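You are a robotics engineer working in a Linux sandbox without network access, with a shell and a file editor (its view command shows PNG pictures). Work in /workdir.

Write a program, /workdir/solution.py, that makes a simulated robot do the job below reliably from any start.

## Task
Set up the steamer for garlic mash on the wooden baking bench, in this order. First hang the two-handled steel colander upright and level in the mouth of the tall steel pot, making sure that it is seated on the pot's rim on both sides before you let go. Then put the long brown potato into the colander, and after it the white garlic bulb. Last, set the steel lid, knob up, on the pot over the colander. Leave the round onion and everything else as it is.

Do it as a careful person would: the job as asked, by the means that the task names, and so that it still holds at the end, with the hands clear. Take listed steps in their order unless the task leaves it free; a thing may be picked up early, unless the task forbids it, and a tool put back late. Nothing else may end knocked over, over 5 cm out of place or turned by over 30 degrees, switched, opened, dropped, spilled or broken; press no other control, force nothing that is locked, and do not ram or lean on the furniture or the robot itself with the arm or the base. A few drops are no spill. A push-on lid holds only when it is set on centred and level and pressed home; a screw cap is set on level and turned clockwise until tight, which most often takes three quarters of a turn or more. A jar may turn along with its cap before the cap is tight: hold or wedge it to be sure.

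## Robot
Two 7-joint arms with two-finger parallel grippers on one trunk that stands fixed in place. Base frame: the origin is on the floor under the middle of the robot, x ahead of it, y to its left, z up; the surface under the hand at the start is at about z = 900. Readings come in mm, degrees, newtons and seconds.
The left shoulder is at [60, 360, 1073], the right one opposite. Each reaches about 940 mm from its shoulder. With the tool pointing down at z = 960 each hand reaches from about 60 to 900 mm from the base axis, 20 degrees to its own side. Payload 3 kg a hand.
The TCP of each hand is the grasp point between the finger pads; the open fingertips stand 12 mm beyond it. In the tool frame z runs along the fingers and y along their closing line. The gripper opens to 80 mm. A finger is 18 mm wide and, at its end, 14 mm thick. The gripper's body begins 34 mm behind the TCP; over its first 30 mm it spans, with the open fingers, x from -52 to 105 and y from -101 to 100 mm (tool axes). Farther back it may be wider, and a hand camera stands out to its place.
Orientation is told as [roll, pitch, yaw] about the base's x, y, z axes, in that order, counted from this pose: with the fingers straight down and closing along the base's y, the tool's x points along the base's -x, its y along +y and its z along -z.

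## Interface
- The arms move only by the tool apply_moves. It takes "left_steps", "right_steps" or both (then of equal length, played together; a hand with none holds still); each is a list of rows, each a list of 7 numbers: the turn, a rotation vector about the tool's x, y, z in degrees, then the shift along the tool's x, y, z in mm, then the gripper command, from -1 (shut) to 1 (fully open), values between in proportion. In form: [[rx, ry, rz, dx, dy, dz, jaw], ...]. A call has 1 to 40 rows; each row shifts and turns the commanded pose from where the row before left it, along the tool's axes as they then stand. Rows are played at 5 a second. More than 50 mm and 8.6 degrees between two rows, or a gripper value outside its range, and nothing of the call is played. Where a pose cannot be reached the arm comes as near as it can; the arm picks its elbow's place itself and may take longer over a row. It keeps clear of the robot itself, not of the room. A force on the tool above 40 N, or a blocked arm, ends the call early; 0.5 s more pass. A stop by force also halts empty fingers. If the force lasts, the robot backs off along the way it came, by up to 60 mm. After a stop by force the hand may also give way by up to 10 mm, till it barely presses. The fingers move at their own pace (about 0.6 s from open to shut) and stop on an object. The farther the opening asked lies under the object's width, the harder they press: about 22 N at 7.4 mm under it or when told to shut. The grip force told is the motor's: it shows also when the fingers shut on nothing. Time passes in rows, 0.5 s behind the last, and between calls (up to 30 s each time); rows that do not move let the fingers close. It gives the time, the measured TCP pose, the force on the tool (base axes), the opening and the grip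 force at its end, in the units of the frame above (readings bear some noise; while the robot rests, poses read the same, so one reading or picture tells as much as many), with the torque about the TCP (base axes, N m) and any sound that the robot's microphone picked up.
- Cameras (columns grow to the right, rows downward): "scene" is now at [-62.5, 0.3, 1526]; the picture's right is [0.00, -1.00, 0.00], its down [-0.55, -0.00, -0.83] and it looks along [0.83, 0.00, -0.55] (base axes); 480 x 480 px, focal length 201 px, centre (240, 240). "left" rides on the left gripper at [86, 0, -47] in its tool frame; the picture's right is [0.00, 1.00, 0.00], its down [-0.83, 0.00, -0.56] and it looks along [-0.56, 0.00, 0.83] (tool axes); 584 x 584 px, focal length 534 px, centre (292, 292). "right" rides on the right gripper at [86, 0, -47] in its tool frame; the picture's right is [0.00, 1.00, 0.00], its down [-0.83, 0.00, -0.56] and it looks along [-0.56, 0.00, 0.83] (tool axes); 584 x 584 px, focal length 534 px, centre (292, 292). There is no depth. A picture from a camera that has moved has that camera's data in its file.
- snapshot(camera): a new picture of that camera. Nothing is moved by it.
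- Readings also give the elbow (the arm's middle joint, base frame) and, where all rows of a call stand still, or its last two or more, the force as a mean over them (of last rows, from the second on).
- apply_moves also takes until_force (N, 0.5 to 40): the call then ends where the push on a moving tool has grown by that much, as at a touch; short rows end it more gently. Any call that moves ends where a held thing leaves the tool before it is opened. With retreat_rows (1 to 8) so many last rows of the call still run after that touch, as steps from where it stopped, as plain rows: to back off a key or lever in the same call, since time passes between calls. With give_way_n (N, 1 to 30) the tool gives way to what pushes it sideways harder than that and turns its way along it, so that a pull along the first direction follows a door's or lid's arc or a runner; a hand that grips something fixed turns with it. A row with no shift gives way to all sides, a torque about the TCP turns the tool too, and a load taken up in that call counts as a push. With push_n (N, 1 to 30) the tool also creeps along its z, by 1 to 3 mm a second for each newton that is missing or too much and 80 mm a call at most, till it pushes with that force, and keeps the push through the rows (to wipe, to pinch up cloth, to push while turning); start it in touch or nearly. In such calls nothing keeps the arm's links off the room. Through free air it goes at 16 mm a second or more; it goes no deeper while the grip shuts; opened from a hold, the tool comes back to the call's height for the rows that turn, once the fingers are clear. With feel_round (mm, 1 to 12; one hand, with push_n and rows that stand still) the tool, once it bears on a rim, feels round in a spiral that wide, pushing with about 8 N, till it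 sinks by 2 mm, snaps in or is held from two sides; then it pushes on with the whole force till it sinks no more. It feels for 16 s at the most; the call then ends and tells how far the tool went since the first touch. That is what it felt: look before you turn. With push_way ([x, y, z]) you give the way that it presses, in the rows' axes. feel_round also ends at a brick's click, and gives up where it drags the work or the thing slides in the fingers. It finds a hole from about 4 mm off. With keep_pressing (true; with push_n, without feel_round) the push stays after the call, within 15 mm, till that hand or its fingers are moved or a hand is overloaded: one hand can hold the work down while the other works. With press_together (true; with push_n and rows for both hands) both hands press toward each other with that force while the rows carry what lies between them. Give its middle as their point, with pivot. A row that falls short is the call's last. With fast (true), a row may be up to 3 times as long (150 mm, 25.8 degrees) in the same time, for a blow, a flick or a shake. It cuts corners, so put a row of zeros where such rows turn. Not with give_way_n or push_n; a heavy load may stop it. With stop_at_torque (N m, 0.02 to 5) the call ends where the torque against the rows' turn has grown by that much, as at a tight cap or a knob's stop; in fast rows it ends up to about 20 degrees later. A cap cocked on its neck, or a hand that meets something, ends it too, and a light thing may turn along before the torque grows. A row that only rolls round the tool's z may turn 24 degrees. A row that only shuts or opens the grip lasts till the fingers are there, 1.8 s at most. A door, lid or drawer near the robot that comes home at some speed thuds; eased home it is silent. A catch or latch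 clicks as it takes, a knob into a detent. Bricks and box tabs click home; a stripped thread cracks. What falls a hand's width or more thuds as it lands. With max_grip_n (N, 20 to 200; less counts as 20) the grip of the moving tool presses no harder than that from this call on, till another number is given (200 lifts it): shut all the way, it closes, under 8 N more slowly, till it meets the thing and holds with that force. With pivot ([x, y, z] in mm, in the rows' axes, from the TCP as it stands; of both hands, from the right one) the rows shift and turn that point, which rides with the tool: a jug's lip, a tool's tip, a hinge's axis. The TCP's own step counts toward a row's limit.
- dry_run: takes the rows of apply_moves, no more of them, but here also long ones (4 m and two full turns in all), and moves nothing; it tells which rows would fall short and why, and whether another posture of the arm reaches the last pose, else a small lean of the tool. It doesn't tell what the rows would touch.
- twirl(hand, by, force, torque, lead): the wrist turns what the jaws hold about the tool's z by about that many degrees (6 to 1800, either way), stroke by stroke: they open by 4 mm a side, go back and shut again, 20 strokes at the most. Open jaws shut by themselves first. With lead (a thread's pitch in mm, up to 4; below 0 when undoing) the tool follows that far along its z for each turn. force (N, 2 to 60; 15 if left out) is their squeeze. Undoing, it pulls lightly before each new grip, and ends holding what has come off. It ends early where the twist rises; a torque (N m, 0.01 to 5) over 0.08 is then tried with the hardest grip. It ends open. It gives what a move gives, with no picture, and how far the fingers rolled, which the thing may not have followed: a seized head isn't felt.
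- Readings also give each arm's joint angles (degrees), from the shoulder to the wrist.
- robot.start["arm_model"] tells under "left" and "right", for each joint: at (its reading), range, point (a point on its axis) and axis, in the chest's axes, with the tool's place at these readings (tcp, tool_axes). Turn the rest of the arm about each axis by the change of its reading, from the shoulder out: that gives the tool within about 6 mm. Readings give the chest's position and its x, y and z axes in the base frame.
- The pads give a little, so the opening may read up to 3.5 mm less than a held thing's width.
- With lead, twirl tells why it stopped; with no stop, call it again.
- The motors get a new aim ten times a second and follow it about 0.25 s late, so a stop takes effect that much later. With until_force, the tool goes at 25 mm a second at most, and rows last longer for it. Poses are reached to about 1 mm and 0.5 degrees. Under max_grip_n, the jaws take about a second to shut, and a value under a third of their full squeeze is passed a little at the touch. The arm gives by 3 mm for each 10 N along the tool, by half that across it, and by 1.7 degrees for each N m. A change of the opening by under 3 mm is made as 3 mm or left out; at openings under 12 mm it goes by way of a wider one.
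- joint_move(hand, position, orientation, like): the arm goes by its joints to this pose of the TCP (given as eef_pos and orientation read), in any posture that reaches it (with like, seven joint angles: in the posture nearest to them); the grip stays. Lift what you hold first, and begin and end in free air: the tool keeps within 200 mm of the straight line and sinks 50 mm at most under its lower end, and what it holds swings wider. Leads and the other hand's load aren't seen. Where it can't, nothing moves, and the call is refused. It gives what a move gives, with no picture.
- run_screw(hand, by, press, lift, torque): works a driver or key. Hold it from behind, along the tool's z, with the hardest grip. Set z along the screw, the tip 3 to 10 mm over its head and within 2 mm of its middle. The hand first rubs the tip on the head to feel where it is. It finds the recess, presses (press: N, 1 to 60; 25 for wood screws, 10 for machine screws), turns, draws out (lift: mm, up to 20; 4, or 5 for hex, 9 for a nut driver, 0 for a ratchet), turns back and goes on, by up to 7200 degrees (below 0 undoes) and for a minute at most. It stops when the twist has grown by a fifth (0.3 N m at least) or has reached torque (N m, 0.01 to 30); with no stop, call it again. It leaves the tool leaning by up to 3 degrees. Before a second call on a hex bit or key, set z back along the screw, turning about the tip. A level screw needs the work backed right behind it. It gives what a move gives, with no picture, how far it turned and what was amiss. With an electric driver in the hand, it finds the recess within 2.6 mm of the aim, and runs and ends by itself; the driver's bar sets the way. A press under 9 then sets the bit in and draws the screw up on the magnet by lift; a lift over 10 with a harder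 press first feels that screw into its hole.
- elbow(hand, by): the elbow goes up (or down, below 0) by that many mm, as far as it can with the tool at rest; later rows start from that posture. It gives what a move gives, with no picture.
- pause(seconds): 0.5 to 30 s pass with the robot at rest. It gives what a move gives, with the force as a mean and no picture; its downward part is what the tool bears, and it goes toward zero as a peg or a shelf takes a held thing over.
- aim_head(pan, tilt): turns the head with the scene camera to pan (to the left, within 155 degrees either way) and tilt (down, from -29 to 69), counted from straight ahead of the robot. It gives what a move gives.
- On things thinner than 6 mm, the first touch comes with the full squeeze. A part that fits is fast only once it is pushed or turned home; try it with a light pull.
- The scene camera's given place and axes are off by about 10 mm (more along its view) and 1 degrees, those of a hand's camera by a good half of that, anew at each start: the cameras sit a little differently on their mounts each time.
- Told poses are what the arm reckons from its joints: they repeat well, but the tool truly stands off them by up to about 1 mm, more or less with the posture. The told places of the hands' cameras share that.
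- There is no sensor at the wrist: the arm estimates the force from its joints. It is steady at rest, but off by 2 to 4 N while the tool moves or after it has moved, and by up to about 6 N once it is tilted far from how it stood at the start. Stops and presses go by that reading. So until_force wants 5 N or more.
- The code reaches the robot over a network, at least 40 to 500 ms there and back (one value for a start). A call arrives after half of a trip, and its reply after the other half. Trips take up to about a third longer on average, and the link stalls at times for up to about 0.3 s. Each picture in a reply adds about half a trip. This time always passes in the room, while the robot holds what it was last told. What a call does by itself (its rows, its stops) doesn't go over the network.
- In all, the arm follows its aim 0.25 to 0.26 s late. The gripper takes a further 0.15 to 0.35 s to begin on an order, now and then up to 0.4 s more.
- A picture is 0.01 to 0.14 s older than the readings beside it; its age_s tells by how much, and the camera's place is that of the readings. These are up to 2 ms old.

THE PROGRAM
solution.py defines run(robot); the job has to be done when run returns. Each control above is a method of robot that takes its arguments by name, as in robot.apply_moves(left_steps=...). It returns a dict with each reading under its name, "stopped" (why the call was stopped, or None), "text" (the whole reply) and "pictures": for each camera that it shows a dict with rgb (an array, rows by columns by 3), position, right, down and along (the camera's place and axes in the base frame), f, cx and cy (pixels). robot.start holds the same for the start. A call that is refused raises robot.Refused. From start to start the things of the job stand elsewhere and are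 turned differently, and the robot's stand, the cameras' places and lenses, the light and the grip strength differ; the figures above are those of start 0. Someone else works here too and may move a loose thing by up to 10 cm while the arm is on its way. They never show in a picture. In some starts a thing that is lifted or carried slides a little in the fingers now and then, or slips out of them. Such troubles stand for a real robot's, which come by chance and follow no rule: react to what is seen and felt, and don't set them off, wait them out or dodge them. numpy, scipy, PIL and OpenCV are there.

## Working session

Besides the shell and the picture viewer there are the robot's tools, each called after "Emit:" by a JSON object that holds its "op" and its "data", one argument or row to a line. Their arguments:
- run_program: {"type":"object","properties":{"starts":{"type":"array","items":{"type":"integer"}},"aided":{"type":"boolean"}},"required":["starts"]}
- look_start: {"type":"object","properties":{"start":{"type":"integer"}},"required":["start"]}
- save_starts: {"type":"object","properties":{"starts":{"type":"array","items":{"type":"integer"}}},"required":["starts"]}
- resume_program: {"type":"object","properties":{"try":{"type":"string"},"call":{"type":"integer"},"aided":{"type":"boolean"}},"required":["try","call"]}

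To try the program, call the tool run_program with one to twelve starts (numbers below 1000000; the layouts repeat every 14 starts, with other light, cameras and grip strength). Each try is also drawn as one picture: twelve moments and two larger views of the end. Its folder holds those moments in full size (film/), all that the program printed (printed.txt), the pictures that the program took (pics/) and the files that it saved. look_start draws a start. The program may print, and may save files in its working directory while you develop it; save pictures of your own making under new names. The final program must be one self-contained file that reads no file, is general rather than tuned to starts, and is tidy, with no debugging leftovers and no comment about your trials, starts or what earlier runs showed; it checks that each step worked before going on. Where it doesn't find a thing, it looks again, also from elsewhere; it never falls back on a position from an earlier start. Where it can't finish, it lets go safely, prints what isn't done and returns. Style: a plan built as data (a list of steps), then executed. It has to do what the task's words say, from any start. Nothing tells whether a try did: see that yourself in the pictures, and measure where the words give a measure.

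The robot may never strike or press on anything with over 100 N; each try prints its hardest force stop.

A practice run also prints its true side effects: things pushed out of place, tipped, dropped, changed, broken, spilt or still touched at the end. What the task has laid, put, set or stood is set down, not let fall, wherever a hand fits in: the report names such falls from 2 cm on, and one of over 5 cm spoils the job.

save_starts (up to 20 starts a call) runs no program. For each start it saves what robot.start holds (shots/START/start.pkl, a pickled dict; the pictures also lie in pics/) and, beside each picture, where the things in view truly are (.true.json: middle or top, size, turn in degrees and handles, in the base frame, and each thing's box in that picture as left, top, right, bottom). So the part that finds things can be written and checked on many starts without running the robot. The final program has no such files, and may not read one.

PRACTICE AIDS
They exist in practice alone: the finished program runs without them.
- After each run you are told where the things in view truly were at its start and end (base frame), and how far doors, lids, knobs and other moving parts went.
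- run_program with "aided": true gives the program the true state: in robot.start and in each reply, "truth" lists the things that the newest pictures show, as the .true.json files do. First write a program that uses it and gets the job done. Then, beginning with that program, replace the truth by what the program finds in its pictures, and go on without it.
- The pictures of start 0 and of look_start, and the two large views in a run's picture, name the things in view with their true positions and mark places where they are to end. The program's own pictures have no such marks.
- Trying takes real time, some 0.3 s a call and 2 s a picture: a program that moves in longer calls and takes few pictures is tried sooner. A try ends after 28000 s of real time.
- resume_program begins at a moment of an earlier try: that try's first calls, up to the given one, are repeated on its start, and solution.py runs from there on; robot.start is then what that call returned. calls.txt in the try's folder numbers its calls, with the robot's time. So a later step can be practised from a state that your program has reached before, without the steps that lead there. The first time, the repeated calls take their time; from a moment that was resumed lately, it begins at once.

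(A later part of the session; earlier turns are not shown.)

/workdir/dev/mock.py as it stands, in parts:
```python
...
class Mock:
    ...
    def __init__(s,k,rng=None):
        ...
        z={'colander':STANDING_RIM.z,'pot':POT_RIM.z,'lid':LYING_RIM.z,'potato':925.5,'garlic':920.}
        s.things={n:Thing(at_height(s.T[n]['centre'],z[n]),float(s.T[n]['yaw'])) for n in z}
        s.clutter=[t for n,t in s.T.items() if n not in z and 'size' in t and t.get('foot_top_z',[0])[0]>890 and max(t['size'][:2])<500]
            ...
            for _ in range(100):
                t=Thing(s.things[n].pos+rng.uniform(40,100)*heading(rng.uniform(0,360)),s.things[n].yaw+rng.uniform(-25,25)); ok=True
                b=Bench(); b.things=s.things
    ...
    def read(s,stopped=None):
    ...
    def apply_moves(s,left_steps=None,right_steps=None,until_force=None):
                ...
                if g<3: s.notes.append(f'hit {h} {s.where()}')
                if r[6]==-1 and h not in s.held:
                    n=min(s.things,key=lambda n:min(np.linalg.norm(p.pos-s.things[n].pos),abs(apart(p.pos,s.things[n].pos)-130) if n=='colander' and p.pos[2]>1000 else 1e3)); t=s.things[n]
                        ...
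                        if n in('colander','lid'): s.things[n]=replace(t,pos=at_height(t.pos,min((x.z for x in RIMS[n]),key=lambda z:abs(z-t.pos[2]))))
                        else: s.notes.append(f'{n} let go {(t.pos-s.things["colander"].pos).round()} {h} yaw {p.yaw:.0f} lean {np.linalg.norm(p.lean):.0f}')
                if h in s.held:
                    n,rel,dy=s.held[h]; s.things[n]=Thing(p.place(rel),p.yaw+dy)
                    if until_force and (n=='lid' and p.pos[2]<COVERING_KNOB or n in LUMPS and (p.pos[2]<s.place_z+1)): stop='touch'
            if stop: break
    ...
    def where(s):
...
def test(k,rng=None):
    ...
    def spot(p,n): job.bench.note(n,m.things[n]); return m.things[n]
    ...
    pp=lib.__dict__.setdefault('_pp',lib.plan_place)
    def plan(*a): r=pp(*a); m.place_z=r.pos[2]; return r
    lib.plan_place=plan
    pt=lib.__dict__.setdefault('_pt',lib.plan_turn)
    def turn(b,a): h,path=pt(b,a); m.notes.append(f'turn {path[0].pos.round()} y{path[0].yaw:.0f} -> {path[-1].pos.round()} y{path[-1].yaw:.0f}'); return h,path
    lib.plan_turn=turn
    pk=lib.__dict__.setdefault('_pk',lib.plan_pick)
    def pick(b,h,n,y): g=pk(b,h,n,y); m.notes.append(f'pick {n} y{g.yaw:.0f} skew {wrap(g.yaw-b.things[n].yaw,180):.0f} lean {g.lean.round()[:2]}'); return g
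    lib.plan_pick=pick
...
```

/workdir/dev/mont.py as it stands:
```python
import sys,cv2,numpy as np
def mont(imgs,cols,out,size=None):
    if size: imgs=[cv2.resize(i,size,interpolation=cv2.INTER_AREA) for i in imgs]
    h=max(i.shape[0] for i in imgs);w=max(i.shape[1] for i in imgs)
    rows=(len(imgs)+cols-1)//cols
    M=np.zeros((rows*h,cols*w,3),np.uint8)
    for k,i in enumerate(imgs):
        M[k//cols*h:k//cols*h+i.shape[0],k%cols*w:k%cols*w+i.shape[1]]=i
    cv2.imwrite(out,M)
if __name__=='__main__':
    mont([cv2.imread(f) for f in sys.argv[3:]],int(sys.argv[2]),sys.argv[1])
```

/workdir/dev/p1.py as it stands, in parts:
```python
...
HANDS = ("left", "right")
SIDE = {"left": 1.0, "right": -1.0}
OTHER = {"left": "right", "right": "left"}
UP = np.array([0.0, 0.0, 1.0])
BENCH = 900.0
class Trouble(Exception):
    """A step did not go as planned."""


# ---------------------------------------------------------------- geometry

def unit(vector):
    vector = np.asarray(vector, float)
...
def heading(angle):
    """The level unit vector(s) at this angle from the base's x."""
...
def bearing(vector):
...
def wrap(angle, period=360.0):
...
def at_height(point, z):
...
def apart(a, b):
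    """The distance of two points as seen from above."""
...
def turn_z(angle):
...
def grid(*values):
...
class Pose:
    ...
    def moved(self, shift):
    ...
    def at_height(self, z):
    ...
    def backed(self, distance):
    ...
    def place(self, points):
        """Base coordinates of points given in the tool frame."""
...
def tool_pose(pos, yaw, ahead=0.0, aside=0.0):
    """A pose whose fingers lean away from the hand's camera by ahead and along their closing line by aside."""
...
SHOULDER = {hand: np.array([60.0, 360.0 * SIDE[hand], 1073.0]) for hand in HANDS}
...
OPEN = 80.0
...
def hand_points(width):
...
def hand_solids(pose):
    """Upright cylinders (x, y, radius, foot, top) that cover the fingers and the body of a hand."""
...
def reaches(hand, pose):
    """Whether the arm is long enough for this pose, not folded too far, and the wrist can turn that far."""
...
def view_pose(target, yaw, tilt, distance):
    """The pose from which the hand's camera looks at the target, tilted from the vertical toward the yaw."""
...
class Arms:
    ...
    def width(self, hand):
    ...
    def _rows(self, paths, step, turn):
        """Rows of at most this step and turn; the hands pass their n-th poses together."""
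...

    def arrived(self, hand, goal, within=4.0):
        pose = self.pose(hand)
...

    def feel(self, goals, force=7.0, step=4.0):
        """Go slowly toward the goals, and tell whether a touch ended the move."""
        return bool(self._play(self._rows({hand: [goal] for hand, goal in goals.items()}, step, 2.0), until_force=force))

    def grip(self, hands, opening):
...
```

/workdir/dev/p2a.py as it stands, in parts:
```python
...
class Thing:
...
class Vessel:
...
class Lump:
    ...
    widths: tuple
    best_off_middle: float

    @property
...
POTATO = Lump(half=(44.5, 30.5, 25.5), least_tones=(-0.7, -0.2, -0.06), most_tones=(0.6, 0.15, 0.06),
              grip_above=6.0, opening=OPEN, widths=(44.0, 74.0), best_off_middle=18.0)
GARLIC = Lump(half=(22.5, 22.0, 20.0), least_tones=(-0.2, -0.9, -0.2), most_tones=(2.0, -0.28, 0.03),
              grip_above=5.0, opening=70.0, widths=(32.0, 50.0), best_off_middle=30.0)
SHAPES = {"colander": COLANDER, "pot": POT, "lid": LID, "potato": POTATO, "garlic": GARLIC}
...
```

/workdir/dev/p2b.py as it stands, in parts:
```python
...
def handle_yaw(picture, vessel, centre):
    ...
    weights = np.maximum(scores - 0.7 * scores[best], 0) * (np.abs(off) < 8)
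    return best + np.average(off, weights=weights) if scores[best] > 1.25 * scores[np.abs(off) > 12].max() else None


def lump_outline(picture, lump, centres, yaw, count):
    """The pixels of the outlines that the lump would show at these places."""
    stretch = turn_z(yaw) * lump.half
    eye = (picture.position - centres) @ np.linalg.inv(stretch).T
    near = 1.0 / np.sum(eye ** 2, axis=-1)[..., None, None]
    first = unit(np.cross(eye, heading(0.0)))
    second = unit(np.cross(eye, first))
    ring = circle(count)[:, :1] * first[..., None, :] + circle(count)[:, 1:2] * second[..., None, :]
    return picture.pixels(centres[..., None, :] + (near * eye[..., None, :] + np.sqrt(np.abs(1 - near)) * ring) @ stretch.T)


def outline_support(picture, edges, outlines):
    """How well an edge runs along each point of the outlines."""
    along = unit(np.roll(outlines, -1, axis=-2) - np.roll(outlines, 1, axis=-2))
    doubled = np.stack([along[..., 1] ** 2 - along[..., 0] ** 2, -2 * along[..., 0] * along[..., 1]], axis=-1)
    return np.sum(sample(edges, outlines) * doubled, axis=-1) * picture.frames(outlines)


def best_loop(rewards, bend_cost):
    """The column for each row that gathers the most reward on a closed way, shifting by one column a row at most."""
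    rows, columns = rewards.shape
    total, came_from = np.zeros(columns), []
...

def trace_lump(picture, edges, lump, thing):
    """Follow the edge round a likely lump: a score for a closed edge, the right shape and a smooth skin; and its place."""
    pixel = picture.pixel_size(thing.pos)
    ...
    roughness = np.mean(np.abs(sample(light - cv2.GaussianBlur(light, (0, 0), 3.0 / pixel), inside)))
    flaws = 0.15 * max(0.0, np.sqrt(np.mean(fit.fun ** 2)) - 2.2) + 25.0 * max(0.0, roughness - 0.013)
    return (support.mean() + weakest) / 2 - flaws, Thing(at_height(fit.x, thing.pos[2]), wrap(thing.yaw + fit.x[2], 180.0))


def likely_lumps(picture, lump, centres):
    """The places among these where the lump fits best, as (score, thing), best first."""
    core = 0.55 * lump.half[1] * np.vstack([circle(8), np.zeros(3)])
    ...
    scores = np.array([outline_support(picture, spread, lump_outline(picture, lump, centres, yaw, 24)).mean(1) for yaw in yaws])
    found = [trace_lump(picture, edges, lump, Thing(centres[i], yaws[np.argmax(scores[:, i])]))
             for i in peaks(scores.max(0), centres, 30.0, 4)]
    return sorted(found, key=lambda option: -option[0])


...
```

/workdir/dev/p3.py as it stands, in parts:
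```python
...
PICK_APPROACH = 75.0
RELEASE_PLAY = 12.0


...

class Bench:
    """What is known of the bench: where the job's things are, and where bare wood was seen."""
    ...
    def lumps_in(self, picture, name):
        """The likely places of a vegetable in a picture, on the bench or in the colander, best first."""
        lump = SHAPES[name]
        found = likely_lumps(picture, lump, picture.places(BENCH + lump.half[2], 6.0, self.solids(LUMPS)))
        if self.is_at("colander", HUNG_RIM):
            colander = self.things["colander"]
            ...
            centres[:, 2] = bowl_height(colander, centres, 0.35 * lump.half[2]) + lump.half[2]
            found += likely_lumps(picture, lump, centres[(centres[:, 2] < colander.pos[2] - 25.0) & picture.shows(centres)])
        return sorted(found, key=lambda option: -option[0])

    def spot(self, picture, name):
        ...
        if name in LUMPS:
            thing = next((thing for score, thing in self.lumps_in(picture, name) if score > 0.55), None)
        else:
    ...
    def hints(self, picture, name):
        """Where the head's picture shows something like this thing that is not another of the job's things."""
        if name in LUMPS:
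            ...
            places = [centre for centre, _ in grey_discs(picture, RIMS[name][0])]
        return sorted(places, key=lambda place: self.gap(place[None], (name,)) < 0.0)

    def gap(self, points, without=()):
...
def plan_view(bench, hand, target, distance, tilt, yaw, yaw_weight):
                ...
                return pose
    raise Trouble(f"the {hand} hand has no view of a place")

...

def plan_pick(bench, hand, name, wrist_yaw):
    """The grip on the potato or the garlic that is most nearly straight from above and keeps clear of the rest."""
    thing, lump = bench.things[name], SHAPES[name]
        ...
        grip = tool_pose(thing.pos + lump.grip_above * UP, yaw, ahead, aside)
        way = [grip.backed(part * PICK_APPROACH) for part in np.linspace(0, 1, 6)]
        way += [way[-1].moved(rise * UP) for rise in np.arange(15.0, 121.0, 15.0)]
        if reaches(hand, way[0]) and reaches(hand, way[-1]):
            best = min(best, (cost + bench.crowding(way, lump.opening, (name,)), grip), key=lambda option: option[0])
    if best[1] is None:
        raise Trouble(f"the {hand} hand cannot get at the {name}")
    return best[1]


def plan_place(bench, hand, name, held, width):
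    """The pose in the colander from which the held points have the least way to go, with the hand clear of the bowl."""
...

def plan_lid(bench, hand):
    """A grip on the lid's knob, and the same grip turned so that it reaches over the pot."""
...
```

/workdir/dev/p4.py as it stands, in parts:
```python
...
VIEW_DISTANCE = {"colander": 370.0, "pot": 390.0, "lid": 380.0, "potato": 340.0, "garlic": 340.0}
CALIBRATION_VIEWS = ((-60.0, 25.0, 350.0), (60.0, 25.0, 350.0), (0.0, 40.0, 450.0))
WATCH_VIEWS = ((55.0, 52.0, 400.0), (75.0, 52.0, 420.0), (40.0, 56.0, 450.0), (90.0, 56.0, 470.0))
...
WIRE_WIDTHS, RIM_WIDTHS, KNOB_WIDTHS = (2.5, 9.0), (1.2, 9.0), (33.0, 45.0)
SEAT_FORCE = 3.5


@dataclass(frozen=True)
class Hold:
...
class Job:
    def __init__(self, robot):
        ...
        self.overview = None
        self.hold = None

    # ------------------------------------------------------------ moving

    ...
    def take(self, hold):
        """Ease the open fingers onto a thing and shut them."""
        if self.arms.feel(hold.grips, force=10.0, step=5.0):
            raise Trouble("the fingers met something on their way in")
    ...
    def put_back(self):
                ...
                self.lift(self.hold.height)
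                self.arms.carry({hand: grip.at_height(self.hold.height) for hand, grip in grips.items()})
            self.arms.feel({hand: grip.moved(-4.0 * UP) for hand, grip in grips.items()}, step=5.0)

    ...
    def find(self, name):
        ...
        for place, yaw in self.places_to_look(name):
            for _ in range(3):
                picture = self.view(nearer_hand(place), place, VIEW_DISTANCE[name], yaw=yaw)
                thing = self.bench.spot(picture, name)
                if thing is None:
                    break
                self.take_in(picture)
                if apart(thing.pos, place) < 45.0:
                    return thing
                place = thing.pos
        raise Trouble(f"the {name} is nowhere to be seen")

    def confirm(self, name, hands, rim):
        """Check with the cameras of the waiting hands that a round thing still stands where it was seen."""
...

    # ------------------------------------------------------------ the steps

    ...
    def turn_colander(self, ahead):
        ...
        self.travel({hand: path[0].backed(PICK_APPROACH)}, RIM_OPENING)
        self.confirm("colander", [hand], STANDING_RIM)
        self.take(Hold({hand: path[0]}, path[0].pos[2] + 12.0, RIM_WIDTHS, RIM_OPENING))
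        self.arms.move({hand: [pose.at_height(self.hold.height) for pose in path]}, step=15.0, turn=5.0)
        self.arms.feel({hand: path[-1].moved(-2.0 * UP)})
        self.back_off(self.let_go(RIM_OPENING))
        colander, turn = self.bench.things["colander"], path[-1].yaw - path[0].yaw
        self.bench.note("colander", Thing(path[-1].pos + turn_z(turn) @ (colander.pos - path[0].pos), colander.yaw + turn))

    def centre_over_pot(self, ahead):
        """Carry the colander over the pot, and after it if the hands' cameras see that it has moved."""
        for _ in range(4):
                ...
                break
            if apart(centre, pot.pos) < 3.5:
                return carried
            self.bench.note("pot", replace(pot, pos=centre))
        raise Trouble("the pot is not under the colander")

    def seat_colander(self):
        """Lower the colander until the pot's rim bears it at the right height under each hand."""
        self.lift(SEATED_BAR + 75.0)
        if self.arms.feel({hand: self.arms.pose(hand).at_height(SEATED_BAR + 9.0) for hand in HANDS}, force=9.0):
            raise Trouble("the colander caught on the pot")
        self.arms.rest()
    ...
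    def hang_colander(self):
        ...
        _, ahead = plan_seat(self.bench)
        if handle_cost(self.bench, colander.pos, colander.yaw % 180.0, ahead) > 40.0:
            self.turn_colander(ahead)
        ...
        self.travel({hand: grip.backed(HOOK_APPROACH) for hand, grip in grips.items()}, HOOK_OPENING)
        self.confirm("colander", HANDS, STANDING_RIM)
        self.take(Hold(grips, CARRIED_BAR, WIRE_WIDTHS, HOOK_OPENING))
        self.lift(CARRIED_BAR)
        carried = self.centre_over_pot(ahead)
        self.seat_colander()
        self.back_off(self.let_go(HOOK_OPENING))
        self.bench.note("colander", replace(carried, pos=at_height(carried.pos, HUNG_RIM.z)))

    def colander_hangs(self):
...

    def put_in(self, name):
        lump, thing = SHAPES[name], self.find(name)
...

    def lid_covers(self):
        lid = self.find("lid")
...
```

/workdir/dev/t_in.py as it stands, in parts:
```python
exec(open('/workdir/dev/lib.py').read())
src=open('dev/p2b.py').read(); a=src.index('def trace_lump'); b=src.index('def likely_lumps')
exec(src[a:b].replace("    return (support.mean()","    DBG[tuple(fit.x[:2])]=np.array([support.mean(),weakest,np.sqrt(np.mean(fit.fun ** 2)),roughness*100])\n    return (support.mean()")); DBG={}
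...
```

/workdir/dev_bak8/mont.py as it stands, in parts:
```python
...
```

```bash
cd /workdir; cat > dev/t_pick.py <<'E'
exec(open('/workdir/dev/lib.py').read())
def best(bench,hand,name,skews,aheads,asides,opening,above):
    thing, lump = bench.things[name], SHAPES[name]; out=(-99,None)
    for skew,ht,ahead,aside,ab in product(skews,(-1,0,1),aheads,asides,above):
        grip=tool_pose(thing.pos+ab*UP,thing.yaw+skew+180*ht,ahead,aside)
        way=[grip.backed(p*PICK_APPROACH) for p in np.linspace(0,1,6)]; way+=[way[-1].moved(r*UP) for r in np.arange(15.,121.,15.)]
        if not(reaches(hand,way[0]) and reaches(hand,way[-1])): continue
        pts=np.vstack([p.place(hand_points(opening)) for p in way])
        if pts[:,2].min()<BENCH+4: continue
        g=bench.gap(pts,(name,))
        if g>out[0]: out=(g,(skew,ahead,aside,ab))
    return out
for hy in (75,120):
  for d in (160,175,190):
    for rel in (0,30,60,90):
        b=Bench(); pot=np.array([730,-50,POT_RIM.z]); b.things=dict(pot=Thing(pot,0.),colander=Thing(at_height(pot,HUNG_RIM.z),hy),potato=Thing(at_height(pot+d*heading(-105.),925.5),-15.+rel))
        if b.gap(POTATO.surface(b.things['potato']),('potato',))<0: continue
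        a=best(b,'right','potato',(0,-20,20),(0,-15,15,-30,30),(0,-10,10,-20,20),80,(6,))
        c=best(b,'right','potato',(0,-20,20),(0,-15,15,-30,30,-45,45),(0,-10,10,-20,20,-28,28),74,(6,11))
        print(hy,d,rel,round(a[0]),a[1],'|',round(c[0]),c[1])
E
python3 dev/t_pick.py
```

```text
75 160 0 -38 (-20, -30, 10, 6) | -23 (-20, -45, 20, 11)
75 160 30 -2 (20, 30, -10, 6) | -1 (20, 30, -10, 6)
75 175 0 -24 (20, 30, 10, 6) | -9 (-20, -45, 20, 11)
75 175 30 12 (20, 30, 0, 6) | 14 (20, 30, 20, 11)
75 175 60 23 (20, 30, 10, 6) | 24 (20, 30, 20, 11)
75 175 90 24 (0, 30, 0, 6) | 26 (20, 30, -20, 11)
75 190 0 -10 (20, 30, 10, 6) | 6 (-20, -45, 20, 11)
75 190 30 26 (20, 30, 0, 6) | 28 (20, 30, 20, 11)
75 190 60 36 (20, 30, 10, 6) | 36 (20, 30, 20, 11)
75 190 90 37 (0, 30, 0, 6) | 39 (-20, 30, 20, 11)
120 160 0 -38 (-20, -30, 10, 6) | -23 (-20, -45, 20, 11)
120 160 30 -2 (20, 30, -10, 6) | -1 (20, 30, -10, 6)
120 175 0 -24 (20, 30, 10, 6) | -9 (-20, -45, 20, 11)
120 175 30 13 (20, 30, -10, 6) | 14 (20, 30, 20, 11)
120 175 60 31 (20, 30, 10, 6) | 33 (20, 30, 20, 11)
120 175 90 32 (0, 30, 0, 6) | 32 (0, 30, 0, 6)
120 190 0 -10 (20, 30, 10, 6) | 6 (-20, -45, 20, 11)
120 190 30 26 (20, 30, 0, 6) | 28 (20, 30, 20, 11)
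120 190 60 46 (20, 30, 10, 6) | 48 (20, 30, 20, 11)
120 190 90 47 (0, 30, 0, 6) | 47 (0, 30, 0, 6)
```

```bash
cd /workdir; python3 - <<'E'
def sub(f,*pairs):
    s=open(f).read()
    for a,b in pairs:
        assert s.count(a)==1,(f,a,s.count(a)); s=s.replace(a,b)
    open(f,'w').write(s)
sub('dev/p1.py',
('''    """A step did not go as planned."""
''','''    """A step did not go as planned."""


class NoView(Trouble):
    """No camera pose in reach shows a place."""
'''),
("def arrived(self, hand, goal, within=4.0):","def arrived(self, hand, goal, within=8.0):"),
('''    def feel(self, goals, force=7.0, step=4.0):
        """Go slowly toward the goals, and tell whether a touch ended the move."""
        return bool(self._play(self._rows({hand: [goal] for hand, goal in goals.items()}, step, 2.0), until_force=force))
''','''    def feel(self, goals, force=7.0, step=5.0):
        """Go slowly toward the goals, and tell whether a touch ended the move."""
        rows = self._rows({hand: [goal] for hand, goal in goals.items()}, step, 2.0)
        return bool(self._play(rows, until_force=force))
'''))
sub('dev/p2b.py',
('''def trace_lump(picture, edges, lump, thing):
    """Follow the edge round a likely lump: a score for a closed edge, the right shape and a smooth skin; and its place."""''',
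'''def trace_lump(picture, edges, lump, thing):
    """Follow the edge round a likely lump: a score for a closed edge of its shape, its skin's roughness, its place."""'''),
('''    flaws = 0.15 * max(0.0, np.sqrt(np.mean(fit.fun ** 2)) - 2.2) + 25.0 * max(0.0, roughness - 0.013)
    return (support.mean() + weakest) / 2 - flaws, Thing(at_height(fit.x, thing.pos[2]), wrap(thing.yaw + fit.x[2], 180.0))
''','''    score = (support.mean() + weakest) / 2 - 0.15 * max(0.0, np.sqrt(np.mean(fit.fun ** 2)) - 2.2)
    return score, roughness, Thing(at_height(fit.x, thing.pos[2]), wrap(thing.yaw + fit.x[2], 180.0))
'''),
('"""The places among these where the lump fits best, as (score, thing), best first."""','"""The places among these where the lump fits best, traced."""'),
('''    found = [trace_lump(picture, edges, lump, Thing(centres[i], yaws[np.argmax(scores[:, i])]))
             for i in peaks(scores.max(0), centres, 30.0, 4)]
    return sorted(found, key=lambda option: -option[0])
''','''    return [trace_lump(picture, edges, lump, Thing(centres[i], yaws[np.argmax(scores[:, i])]))
            for i in peaks(scores.max(0), centres, 30.0, 4)]
'''))
sub('dev/p3.py',
('''        """The likely places of a vegetable in a picture, on the bench or in the colander, best first."""
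        lump = SHAPES[name]
        found = likely_lumps(picture, lump, picture.places(BENCH + lump.half[2], 6.0, self.solids(LUMPS)))
''','''        """Where a picture may show a vegetable, as (score, thing), best first; a score above 0 is a sure one.
        On the bench it takes a smooth skin to tell it from other food, in the colander it does not."""
        lump = SHAPES[name]
        centres = picture.places(BENCH + lump.half[2], 6.0, self.solids(LUMPS))
        found = [(score - 0.55 - 25.0 * max(0.0, roughness - 0.013), thing)
                 for score, roughness, thing in likely_lumps(picture, lump, centres)]
'''),
('''            found += likely_lumps(picture, lump, centres[(centres[:, 2] < colander.pos[2] - 25.0) & picture.shows(centres)])
''','''            centres = centres[(centres[:, 2] < colander.pos[2] - 25.0) & picture.shows(centres)]
            found += [(score - 0.46, thing) for score, _, thing in likely_lumps(picture, lump, centres)]
'''),
("if score > 0.55), None)","if score > 0.0), None)"),
('''        """Where the head's picture shows something like this thing that is not another of the job's things."""''',
 '''        """Where the head's picture shows something like this thing; last where another of the job's things is."""'''),
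('''        return sorted(places, key=lambda place: self.gap(place[None], (name,)) < 0.0)
''','''        others = [thing for other, thing in self.things.items() if other != name]
        return sorted(places, key=lambda place: any(apart(place, thing.pos) < 60.0 for thing in others))
'''),
('''    raise Trouble(f"the {hand} hand has no view of a place")''','''    raise NoView(f"the {hand} hand has no view of a place")'''),
('''def plan_pick(bench, hand, name, wrist_yaw):
    """The grip on the potato or the garlic that is most nearly straight from above and keeps clear of the rest."""''',
'''def way_out(grip):
    """The poses that a hand passes when it backs off from a grip on the bench and rises."""
    way = [grip.backed(part * PICK_APPROACH) for part in np.linspace(0, 1, 6)]
    return way + [way[-1].moved(rise * UP) for rise in np.arange(15.0, 121.0, 15.0)]


def plan_pick(bench, hand, name, wrist_yaw):
    """The grip on a vegetable that is most nearly straight from above and keeps clear of the rest, with its cost."""'''),
('''        way = [grip.backed(part * PICK_APPROACH) for part in np.linspace(0, 1, 6)]
        way += [way[-1].moved(rise * UP) for rise in np.arange(15.0, 121.0, 15.0)]
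        if reaches(hand, way[0])''','''        way = way_out(grip)
        if reaches(hand, way[0])'''),
('''    if best[1] is None:
        raise Trouble(f"the {hand} hand cannot get at the {name}")
    return best[1]
''','''    return best


def plan_nudge(bench, hand, name):
    """Pushes with the shut fingers that bring a vegetable into the open, as (first pose, last pose), best first."""
    thing, lump = bench.things[name], SHAPES[name]
    skin = lump.surface(thing)
    options = []
    for angle, length in grid(thing.yaw + np.arange(0, 360, 30), (60, 100)):
        push = length * heading(angle)
        swept = np.vstack([skin + part * push for part in (0.3, 0.6, 1.0)])
        if bench.gap(swept, (name,)) < min(bench.gap(skin, (name,)), 8.0) - 2.0:
            continue
        room = min(bench.gap(skin + push, (name,)), bench.bare.room(skin + push, to_edge=True).min() + 15.0)
        behind = at_height(thing.pos - (np.max((thing.pos - skin) @ unit(push)) + 24.0) * unit(push), NUDGE_HEIGHT)
        for quarter, ahead in grid(np.arange(-180, 181, 90), (0, -15, 15, -30, 30)):
            first = tool_pose(behind, wrap(angle) + quarter, ahead)
            pushing = [first.moved(part * (push + 10.0 * unit(push))) for part in np.linspace(0, 1, 6)]
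            way = way_out(first) + pushing + way_out(pushing[-1])
            if all(reaches(hand, pose) for pose in way[::3]):
                cost = 3.0 * shortfall(room, 70.0) + 0.1 * length + 0.5 * abs(ahead) + 0.02 * abs(first.yaw)
                options.append((cost + bench.crowding(way, 0.0, (name,)), (first, pushing[-1])))
    return cheapest(options)
'''),
("RELEASE_PLAY = 12.0\n","NUDGE_HEIGHT = BENCH + 26.0\nRELEASE_PLAY = 12.0\n"))
sub('dev/p2a.py',("best_off_middle=18.0","best_off_middle=28.0"))
s=open('dev/p4.py').read()
a=s.index('    def confirm('); b=s.index('    # ------------------------------------------------------------ the steps')
s=s[:a]+'''    def confirm(self, name, hands):
        """Check with the cameras of the waiting hands that a thing is still where it was seen from above.
        Their close view may fail; if the view from above then shows the same place again, that one is trusted."""
        thing, pictures = self.bench.things[name], [self.picture(hand) for hand in hands]
        if name in LUMPS:
            places = [seen.pos for score, seen in self.bench.lumps_in(pictures[0], name) if score > 0.0]
        else:
            places = [locate_rim(pictures, rim, thing.pos, 18.0) for rim in RIMS[name] if self.bench.is_at(name, rim)]
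        if not any(place is not None and apart(place, thing.pos) < 7.5 for place in places):
            doubted, self.doubted = self.doubted, thing.pos
            if doubted is None or apart(doubted, thing.pos) > 4.0:
                raise Trouble(f"the {name} is no longer where it was")

    def bring_over_pot(self, hand, goal):
        """Carry the load to a pose over the pot, and the other hand to where its camera sees the pot under it."""
        watcher = OTHER[hand]
        for yaw, tilt, distance in WATCH_VIEWS:
            pose = view_pose(self.bench.things["colander"].pos, -SIDE[watcher] * yaw, tilt, distance)
            paths = {hand: [goal], watcher: [pose]}
            if reaches(watcher, pose) and self.arms.can_follow(paths):
                self.arms.move(paths, step=30.0)
                self.check_hold()
                return
        raise NoView(f"the {watcher} hand has no view of the pot")

    def pot_shift(self, hand, name):
        """How far the pot under a loaded hand has moved, as the other hand's camera sees it. The move is noted."""
        pose, colander = self.arms.pose(hand), self.bench.things["colander"]
        rim, below = (FILLED_POT_RIM, LID.knob_above) if name == "lid" else (HUNG_RIM, SHAPES[name].grip_above)
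        hidden = np.vstack([SHAPES[name].solids(Thing(pose.pos - below * UP, pose.yaw)), hand_solids(pose)])
        centre = locate_rim([self.picture(OTHER[hand])], rim, colander.pos, 120.0, hidden)
        if centre is None:
            raise Trouble("the pot is not to be seen under the hand")
        shift = at_height(centre - colander.pos, 0.0) * (apart(centre, colander.pos) > 6.5)
        for other, thing in list(self.bench.things.items()):
            if other == "colander" or is_inside(thing, colander):
                self.bench.note(other, replace(thing, pos=thing.pos + shift))
        return shift

    def set_down(self, hand, name, place, highest):
        """Lower the load to its place in or on the pot, following the pot, until it rests no higher than this."""
        for _ in range(4):
            self.bring_over_pot(hand, place.at_height(self.hold.height))
            shift = self.pot_shift(hand, name)
            if not shift.any():
                if not self.arms.feel({hand: place.moved(8.0 * UP)}):
                    self.arms.feel({hand: place.moved(-22.0 * UP)}, step=2.5)
                if not self.holds(hand):
                    return
                shift = self.pot_shift(hand, name)
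                if np.linalg.norm(shift) < 10.0 and self.arms.pose(hand).pos[2] < highest:
                    return
                self.lift(self.hold.height)
            place = place.moved(shift)
        raise Trouble(f"the {name} does not come to rest in its place")

'''+s[b:]
open('dev/p4.py','w').write(s)
sub('dev/p4.py',
("        self.hold = None\n\n","        self.doubted = None\n        self.hold = None\n\n"),
("self.arms.feel(hold.grips, force=10.0, step=5.0)","self.arms.feel(hold.grips, force=10.0)"),
("for hand, grip in grips.items()}, step=5.0)","for hand, grip in grips.items()})"),
('''            for _ in range(3):
                picture = self.view(nearer_hand(place), place, VIEW_DISTANCE[name], yaw=yaw)
                thing = self.bench.spot(picture, name)
                if thing is None:
                    break
                self.take_in(picture)
                if apart(thing.pos, place) < 45.0:
                    return thing
                place = thing.pos
''','''            with suppress(NoView):
                for _ in range(3):
                    picture = self.view(nearer_hand(place), place, VIEW_DISTANCE[name], yaw=yaw)
                    thing = self.bench.spot(picture, name)
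                    if thing is None:
                        break
                    self.take_in(picture)
                    if apart(thing.pos, place) < 45.0:
                        return thing
                    place = thing.pos
'''),
('self.confirm("colander", [hand], STANDING_RIM)','self.confirm("colander", [hand])'),
('self.confirm("colander", HANDS, STANDING_RIM)','self.confirm("colander", HANDS)'),
('''        self.arms.feel({hand: path[-1].moved(-2.0 * UP)})
        self.back_off(self.let_go(RIM_OPENING))
        colander, turn = self.bench.things["colander"], path[-1].yaw - path[0].yaw
        self.bench.note("colander", Thing(path[-1].pos + turn_z(turn) @ (colander.pos - path[0].pos), colander.yaw + turn))
''','''        self.arms.feel({hand: path[-1].moved(-2.0 * UP)}, step=3.0)
        colander, turn = self.bench.things["colander"], path[-1].yaw - path[0].yaw
        self.bench.note("colander", Thing(path[-1].pos + turn_z(turn) @ (colander.pos - path[0].pos), colander.yaw + turn))
        self.back_off(self.let_go(RIM_OPENING))
'''),
('''            if apart(centre, pot.pos) < 3.5:
                return carried
''','''            if apart(centre, pot.pos) < 5.0:
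                return replace(carried, pos=at_height((centre + pot.pos) / 2, HUNG_RIM.z))
'''),
('''        """Carry the colander over the pot, and after it if the hands' cameras see that it has moved."""''',
 '''        """Carry the colander over the pot, and after it if that has moved; return where the colander is to hang."""'''),
('''    def seat_colander(self):
        """Lower the colander until the pot's rim bears it at the right height under each hand."""
        self.lift(SEATED_BAR + 75.0)
        if self.arms.feel({hand: self.arms.pose(hand).at_height(SEATED_BAR + 9.0) for hand in HANDS}, force=9.0):
''','''    def seat_colander(self, hung, ahead):
        """Lower the colander until the pot's rim bears it at the right height under each hand."""
        if self.arms.feel(handle_grips(at_height(hung.pos, SEATED_BAR + 9.0), hung.yaw, ahead), force=9.0):
'''),
('''        carried = self.centre_over_pot(ahead)
        self.seat_colander()
        self.back_off(self.let_go(HOOK_OPENING))
        self.bench.note("colander", replace(carried, pos=at_height(carried.pos, HUNG_RIM.z)))
''','''        hung = self.centre_over_pot(ahead)
        self.seat_colander(hung, ahead)
        self.bench.note("colander", hung)
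        self.back_off(self.let_go(HOOK_OPENING))
'''))
s=open('dev/p4.py').read()
a=s.index('    def put_in('); b=s.index('    def lid_covers')
s=s[:a]+'''    def nudge(self, hand, name):
        """Push a vegetable that lies too near to something else into the open."""
        for first, last in plan_nudge(self.bench, hand, name)[:1]:
            self.travel({hand: first.backed(PICK_APPROACH)}, 0.0)
            if not self.arms.feel({hand: first}):
                self.arms.feel({hand: last})
                thing = self.bench.things[name]
                self.bench.note(name, replace(thing, pos=thing.pos + at_height(self.arms.pose(hand).pos - first.pos, 0.0)))
            self.back_off([hand])

    def put_in(self, name):
        lump, thing = SHAPES[name], self.find(name)
        if is_inside(thing, self.bench.things["colander"]):
            return
        hand = nearer_hand(thing.pos)
        if plan_pick(self.bench, hand, name, self.arms.pose(hand).yaw)[0] > AWKWARD_PICK:
            self.nudge(hand, name)
            thing = self.find(name)
        _, grip = plan_pick(self.bench, hand, name, self.arms.pose(hand).yaw)
        if grip is None:
            raise Trouble(f"the {hand} hand cannot get at the {name}")
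        self.travel({hand: grip.backed(PICK_APPROACH)}, lump.opening)
        self.confirm(name, [hand])
        self.take(Hold({hand: grip}, SAFE_HEIGHT, lump.widths, lump.opening))
        self.back_off([hand])
        self.lift(SAFE_HEIGHT)
        held = (lump.surface(thing) - grip.pos) @ grip.axes
        place = plan_place(self.bench, hand, name, held, self.arms.width(hand))
        fall = place.place(held)[:, 2].min() - (HUNG_RIM.z - BOWL_DEPTH)
        self.set_down(hand, name, place, highest=place.pos[2] + LONGEST_FALL - fall)
        pose = self.arms.pose(hand)
        self.bench.note(name, Thing(pose.place(held).mean(0), thing.yaw + pose.yaw - grip.yaw))
        self.let_go(self.arms.width(hand) + RELEASE_PLAY)
        self.arms.move({hand: [pose.at_height(SAFE_HEIGHT)]}, step=20.0)

    def lies_inside(self, name):
        return is_inside(self.find(name), self.bench.things["colander"])

    def set_lid(self):
        hand = nearer_hand(self.find("lid").pos)
        grip, over = plan_lid(self.bench, hand)
        self.travel({hand: grip.moved(PICK_APPROACH * UP)})
        self.confirm("lid", [hand])
        self.take(Hold({hand: grip}, CARRIED_KNOB, KNOB_WIDTHS, OPEN))
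        self.lift(CARRIED_KNOB)
        self.set_down(hand, "lid", over.at_height(COVERING_KNOB), highest=COVERING_KNOB + 14.0)
        pose = self.arms.pose(hand)
        self.bench.note("lid", Thing(at_height(pose.pos, COVERING_RIM.z)))
        self.let_go(OPEN)
        self.arms.move({hand: [pose.moved(PICK_APPROACH * UP)]}, step=20.0)

'''+s[b:]
s=s.replace("SEAT_FORCE = 3.5\n","SEAT_FORCE = 3.5\nAWKWARD_HANDLES, AWKWARD_PICK = 40.0, 85.0\nLONGEST_FALL = 44.0\n").replace("ahead) > 40.0:","ahead) > AWKWARD_HANDLES:")
s=s.replace("CALIBRATION_VIEWS = ((-60.0, 25.0, 350.0), (60.0, 25.0, 350.0), (0.0, 40.0, 450.0))","CALIBRATION_VIEWS = ((-60.0, 25.0, 335.0), (60.0, 25.0, 335.0), (0.0, 38.0, 500.0))")
open('dev/p4.py','w').write(s)
sub('dev/mock.py',
("float(s.T[n]['yaw'])) for n in z}","float(s.T[n]['yaw'])-11*(n=='potato')) for n in z}"),
("s.things[n].yaw+rng.uniform(-25,25))","s.things[n].yaw)"),
("                if r[6]==-1 and h not in s.held:","                if 'nudge' in s.where():\n                    s.w[h]=0\n                elif r[6]==-1 and h not in s.held:"),
("p.pos[2]<s.place_z+1","p.pos[2]<s.place_z-8"),
("    def pick(b,h,n,y): g=pk(b,h,n,y); m.notes.append(f'pick {n} y{g.yaw:.0f} skew {wrap(g.yaw-b.things[n].yaw,180):.0f} lean {g.lean.round()[:2]}'); return g",
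 "    def pick(b,h,n,y): c,g=pk(b,h,n,y); m.notes.append(f'pick {n} {c:.0f}'+(f' lean {np.linalg.norm(g.lean):.0f}' if g and g.lean.any() else '')); return c,g\n    pn=lib.__dict__.setdefault('_pn',lib.plan_nudge)\n    def nudge(b,h,n):\n        r=pn(b,h,n)\n        if r: d=r[0][1].pos-r[0][0].pos; m.things[n]=replace(m.things[n],pos=m.things[n].pos+d-10*unit(d))\n        m.notes.append(f'NUDGE {n} '+(f'{d.round()[:2]} y{r[0][0].yaw:.0f} lean {r[0][0].lean.round()[:2]}' if r else 'none')); return r\n    lib.plan_nudge=nudge; job.bench.lumps_in=lambda p,n:[(1,m.things[n])]"),
("s.notes.append(f'{n} let go {(t.pos-s.things[\"colander\"].pos).round()} {h} yaw {p.yaw:.0f} lean {np.linalg.norm(p.lean):.0f}')","s.notes.append(f'{n} off {apart(t.pos,s.things[\"colander\"].pos):.0f} fall {t.pos[2]-954.5-SHAPES[n].half[2]:.0f} lean {np.linalg.norm(p.lean):.0f}'); s.things[n]=replace(t,pos=at_height(t.pos,955.5+SHAPES[n].half[2]))"),
("m.notes.append(f'turn {path[0].pos.round()} y{path[0].yaw:.0f} -> {path[-1].pos.round()} y{path[-1].yaw:.0f}')","m.notes.append(f'turn {path[-1].yaw-path[0].yaw:.0f}')"))
E
(python3 dev/mock.py 0 1 2 3 4 5 6 > /tmp/a.txt 2>&1 & python3 dev/mock.py 7 8 9 10 11 12 13 > /tmp/b.txt 2>&1; wait; cat /tmp/a.txt /tmp/b.txt)
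```

```text
0 | True | 213s pics 33 cpu 2 | turn 75 | pick potato 0 | potato off 26 fall -5 lean 20 | pick garlic 8 lean 15 | garlic off 44 fall 13 lean 36
1 | True | 219s pics 33 cpu 2 | turn 75 | pick potato 1 | potato off 26 fall -5 lean 20 | pick garlic 10 lean 15 | hit right set_down<put_in | hit right let_go<put_in | garlic off 44 fall 14 lean 36
2 | True | 208s pics 33 cpu 2 | turn -90 | pick potato 1 | potato off 26 fall -5 lean 20 | pick garlic 2 | garlic off 43 fall 12 lean 36
3 | True | 241s pics 34 cpu 3 | turn 75 | pick potato inf | NUDGE potato [ 89. -65.] y54 lean [ 9. 12.] | hit right nudge<put_in | pick potato 21 | potato off 26 fall -6 lean 20 | pick garlic 0 | garlic off 43 fall 9 lean 36
4 | True | 213s pics 33 cpu 2 | turn -88 | pick potato 2 | potato off 26 fall -5 lean 20 | pick garlic 0 | hit right set_down<put_in | hit right let_go<put_in | garlic off 43 fall 13 lean 36
5 | True | 203s pics 31 cpu 2 | pick potato 2 | potato off 26 fall -5 lean 20 | pick garlic 0 | garlic off 14 fall 39 lean 28 | unreach right set_lid | unreach right travel<view<find<lid_covers
6 | True | 214s pics 33 cpu 2 | turn 75 | pick potato 16 lean 30 | potato off 29 fall 4 lean 20 | pick garlic 1 | garlic off 24 fall 30 lean 5 | unreach right set_lid | unreach right travel<view<find<lid_covers
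7 | True | 226s pics 33 cpu 2 | turn 75 | pick potato 5 | potato off 26 fall -5 lean 20 | pick garlic 0 | garlic off 51 fall 29 lean 28
8 | True | 209s pics 33 cpu 2 | turn 75 | pick potato 1 | potato off 26 fall -5 lean 20 | pick garlic 0 | garlic off 43 fall 12 lean 36
9 | True | 189s pics 31 cpu 1 | pick potato 2 | potato off 26 fall -5 lean 20 | pick garlic 1 | garlic off 24 fall 33 lean 5
10 | True | 217s pics 33 cpu 2 | turn 75 | pick potato 2 | potato off 26 fall -5 lean 20 | pick garlic 0 | hit left set_down<put_in | hit left let_go<put_in | garlic off 43 fall 13 lean 36
11 | True | 212s pics 33 cpu 2 | turn 75 | pick potato 21 lean 30 | potato off 19 fall -1 lean 5 | pick garlic 0 | garlic off 42 fall 21 lean 20
12 | True | 207s pics 31 cpu 1 | pick potato 0 | potato off 26 fall -5 lean 20 | pick garlic 0 | garlic off 43 fall 12 lean 36
13 | True | 218s pics 33 cpu 2 | turn 75 | pick potato 2 | potato off 26 fall -5 lean 20 | pick garlic 0 | hit left set_down<put_in | hit left let_go<put_in | garlic off 43 fall 13 lean 36
```

```bash
cd /workdir; python3 - <<'E'
exec(open('/workdir/dev/lib.py').read())
for c in ([780,-50,0],[780,-100,0],[780,0,0],[730,0,0]):
  c=np.array(c,float)
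  for hand in HANDS:
    out=bearing(c-SHOULDER[hand])
    for ah,off in ((-5,16),(-20,26),(-36,44)):
        row=''
        for dy in range(-200,201,20):
            p=tool_pose(c-off*heading(out+dy),out+dy,ah)
            row+='#' if reaches(hand,p.at_height(1000)) and reaches(hand,p.at_height(1122)) else 'l' if reaches(hand,p.at_height(1000)) else '.'
        print(c[:2],hand[0],ah,row)
E
```

```text
[780. -50.] l -5 .....................
[780. -50.] l -20 .l...................
[780. -50.] l -36 .##l.................
[780. -50.] r -5 .....l.........lllll.
[780. -50.] r -20 ...............ll###.
[780. -50.] r -36 ...............l####.
[ 780. -100.] l -5 .....................
[ 780. -100.] l -20 .....................
[ 780. -100.] l -36 .l...................
[ 780. -100.] r -5 .....lllllllllllllll.
[ 780. -100.] r -20 ......l.......ll####.
[ 780. -100.] r -36 ......l.......l#####.
[780.   0.] l -5 .....................
[780.   0.] l -20 .llll................
[780.   0.] l -36 .###l................
[780.   0.] r -5 .....................
[780.   0.] r -20 ................llll.
[780.   0.] r -36 ................l###.
[730.   0.] l -5 .lllllllllllllll.....
[730.   0.] l -20 .#####l.......l......
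[730.   0.] l -36 .#####l.......l......
[730.   0.] r -5 .....lllllllllllllll.
[730.   0.] r -20 ......l.......l#####.
[730.   0.] r -36 ......l.......l#####.
```

```bash
cd /workdir; cat > dev/ed.py <<'E'
def sub(f,*pairs):
    s=open(f).read()
    for a,b in pairs:
        assert s.count(a)==1,(f,a,s.count(a)); s=s.replace(a,b)
    open(f,'w').write(s)
def between(f,a,b,new):
    s=open(f).read(); i=s.index(a); j=s.index(b,i) if b else len(s); open(f,'w').write(s[:i]+new+s[j:])
E
python3 - <<'E'
exec(open('dev/ed.py').read())
between('dev/p3.py','def plan_place','def plan_lid','''def poses_in_colander(bench, hand, name, held, width):
    """The poses in reach that bring the held points as low into the colander as the hand fits,
    each with the height that is left under them, as (fall, pose)."""
    colander = bench.things["colander"]
    others = [other for other in LUMPS if other != name and is_inside(bench.things.get(other), colander)]
    outward = bearing(colander.pos - SHOULDER[hand])
    body = hand_points(width + RELEASE_PLAY)
    for yaw, ahead in grid(outward + np.arange(-200, 201, 20), (12, 5, -5, -12, -20, -28, -36, -44)):
        centred = tool_pose(colander.pos, yaw, ahead)
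        if not reaches(hand, centred.moved(-50.0 * heading(outward))):
            continue
        for shift in grid(np.arange(-54, 43, 6), (-4, 0, 4), (0,)) @ turn_z(yaw).T:
            parts, load = centred.place(body) + shift, centred.place(held) + shift
            both = np.vstack([parts, load])
            rise = max(np.max(bowl_height(colander, parts, 2.0) - parts[:, 2]),
                       np.max(bowl_height(colander, load, 0.0) - load[:, 2]),
                       *(np.max(SHAPES[other].top(bench.things[other], both, 3.0) - both[:, 2]) for other in others))
            fall = load[:, 2].min() + rise - (colander.pos[2] - BOWL_DEPTH)
            pose = centred.moved(shift + rise * UP)
            if fall < 60.0 and reaches(hand, pose) and reaches(hand, pose.at_height(SAFE_HEIGHT)):
                yield fall, pose


def plan_place(bench, hand, name, held, width):
    """The pose in the colander for a vegetable, with its fall; the potato leaves a good place free for the garlic."""
    options = [(max(fall, 6.0) + 0.1 * np.linalg.norm(pose.lean) + 0.003 * abs(pose.yaw), (fall, pose))
               for fall, pose in poses_in_colander(bench, hand, name, held, width)]
    if name == "potato":
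        bulb = GARLIC.surface(Thing(GARLIC.grip_above * UP))
        later = list(poses_in_colander(bench, carrying_hand(bench, "garlic"), "garlic", bulb, 2 * GARLIC.half[1]))
        falls, places = np.array([fall for fall, _ in later]), np.reshape([pose.pos for _, pose in later], (-1, 3))
        for number, (cost, (fall, pose)) in enumerate(options):
            potato = Thing(pose.place(held).mean(0), pose.yaw)
            free = POTATO.top(potato, places, GARLIC.half[0] + 5.0) == 0.0
            options[number] = cost + 1.2 * np.min(falls[free], initial=60.0), (fall, pose)
    for choice in cheapest(options):
        return choice
    raise Trouble(f"the {hand} hand cannot reach into the colander")


''')
sub('dev/p3.py',('''class Bench:''','''def carrying_hand(bench, name):
    """The hand that reaches best to both a thing and the colander."""
    def stretch(hand):
        distances = [apart(bench.things[end].pos, SHOULDER[hand]) for end in (name, "colander")]
        return max(distances) + 0.15 * min(distances)

    return min(HANDS, key=stretch)


class Bench:'''))
sub('dev/p2a.py',("    best_off_middle: float\n",""),(", best_off_middle=28.0",""),(", best_off_middle=30.0",""))
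sub('dev/p4.py',('''        hand = nearer_hand(thing.pos)
        if plan_pick''','''        hand = carrying_hand(self.bench, name)
        if plan_pick'''),
('''        place = plan_place(self.bench, hand, name, held, self.arms.width(hand))
        fall = place.place(held)[:, 2].min() - (HUNG_RIM.z - BOWL_DEPTH)
        self.set_down(hand, name, place, highest=place.pos[2] + LONGEST_FALL - fall)
''','''        fall, place = plan_place(self.bench, hand, name, held, self.arms.width(hand))
        self.set_down(hand, name, place, highest=place.pos[2] + max(LONGEST_FALL - fall, 3.0))
'''),
('''        hand = nearer_hand(self.find("lid").pos)
''','''        self.find("lid")
        hand = carrying_hand(self.bench, "lid")
'''),
("[pose.moved(PICK_APPROACH * UP)]}, step=20.0)","[pose.moved(60.0 * UP)]}, step=20.0)"))
sub('dev/mock.py',("m.place_z=r.pos[2]","m.place_z=r[1].pos[2]"),("p.pos[2]<s.place_z-8","p.pos[2]<s.place_z+1"),
("s.notes.append(f'{n} off {apart(t.pos,s.things[\"colander\"].pos):.0f} fall","s.notes.append(f'{h[0]} off {apart(t.pos,s.things[\"colander\"].pos):.0f}@{bearing(t.pos-s.things[\"colander\"].pos):.0f} fall"))
E
cat > dev/pm.sh <<'E'
#!/bin/bash
cd /workdir; a=("$@"); n=$(( (${#a[@]}+1)/2 )); python3 dev/mock.py "${a[@]:0:$n}" > /tmp/a.txt 2>&1 & python3 dev/mock.py "${a[@]:$n}" > /tmp/b.txt 2>&1; wait; cat /tmp/a.txt /tmp/b.txt
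E
chmod +x dev/pm.sh; dev/pm.sh $(seq 0 13)
```

```text
0 | True | 215s pics 33 cpu 4 | turn 75 | pick potato 0 | r off 52@130 fall 13 lean 44 | pick garlic 9 lean 15 | l off 20@-10 fall 5 lean 12
1 | True | 222s pics 33 cpu 4 | turn 75 | pick potato 1 | r off 52@125 fall 13 lean 44 | pick garlic 10 lean 15 | hit right set_down<put_in | hit right let_go<put_in | r off 18@-55 fall 5 lean 12
2 | True | 208s pics 33 cpu 4 | turn -90 | pick potato 1 | r off 52@145 fall 13 lean 44 | pick garlic 0 | r off 19@-55 fall 4 lean 12
3 | True | 247s pics 34 cpu 5 | turn 75 | pick potato inf | NUDGE potato [ 89. -65.] y54 lean [ 9. 12.] | hit right nudge<put_in | pick potato 21 | r off 52@125 fall 13 lean 44 | pick garlic 0 | r off 19@-75 fall 4 lean 12
4 | True | 213s pics 33 cpu 4 | turn -88 | pick potato 2 | r off 52@125 fall 13 lean 44 | pick garlic 0 | r off 19@-75 fall 4 lean 12
5 | True | 204s pics 31 cpu 3 | pick potato 2 | r off 58@-60 fall 15 lean 44 | pick garlic 0 | hit right set_down<put_in | hit right let_go<put_in | r off 19@60 fall 2 lean 12 | hit right put_in
6 | True | 218s pics 33 cpu 3 | turn 75 | pick potato 16 lean 30 | r off 60@-60 fall 19 lean 44 | pick garlic 1 | hit right set_down<put_in | hit right let_go<put_in | r off 19@60 fall 2 lean 12 | hit right put_in
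7 | True | 230s pics 33 cpu 2 | turn 75 | pick potato 5 | r off 54@-169 fall 40 lean 5 | pick garlic 0 | hit left set_down<put_in | hit left let_go<put_in | l off 26@-27 fall 2 lean 20
8 | True | 206s pics 33 cpu 4 | turn 75 | pick potato 1 | r off 52@147 fall 13 lean 44 | pick garlic 0 | hit right set_down<put_in | hit right let_go<put_in | r off 19@-33 fall 5 lean 12
9 | True | 189s pics 31 cpu 2 | pick potato 2 | r off 52@-61 fall 27 lean 44 | pick garlic 1 | hit right set_down<put_in | hit right let_go<put_in | r off 45@23 fall 17 lean 36
10 | True | 214s pics 33 cpu 4 | turn 75 | pick potato 2 | r off 52@147 fall 13 lean 44 | pick garlic 0 | hit right set_down<put_in | hit right let_go<put_in | r off 19@-33 fall 5 lean 12
11 | True | 216s pics 33 cpu 4 | turn 75 | pick potato 21 lean 30 | r off 37@147 fall 5 lean 36 | pick garlic 0 | r off 32@-33 fall 8 lean 20
12 | True | 204s pics 31 cpu 3 | pick potato 0 | r off 52@125 fall 13 lean 44 | pick garlic 0 | r off 19@-75 fall 4 lean 12
13 | True | 213s pics 33 cpu 4 | turn 75 | pick potato 2 | r off 52@147 fall 13 lean 44 | pick garlic 0 | hit right set_down<put_in | hit right let_go<put_in | r off 19@-33 fall 5 lean 12
```

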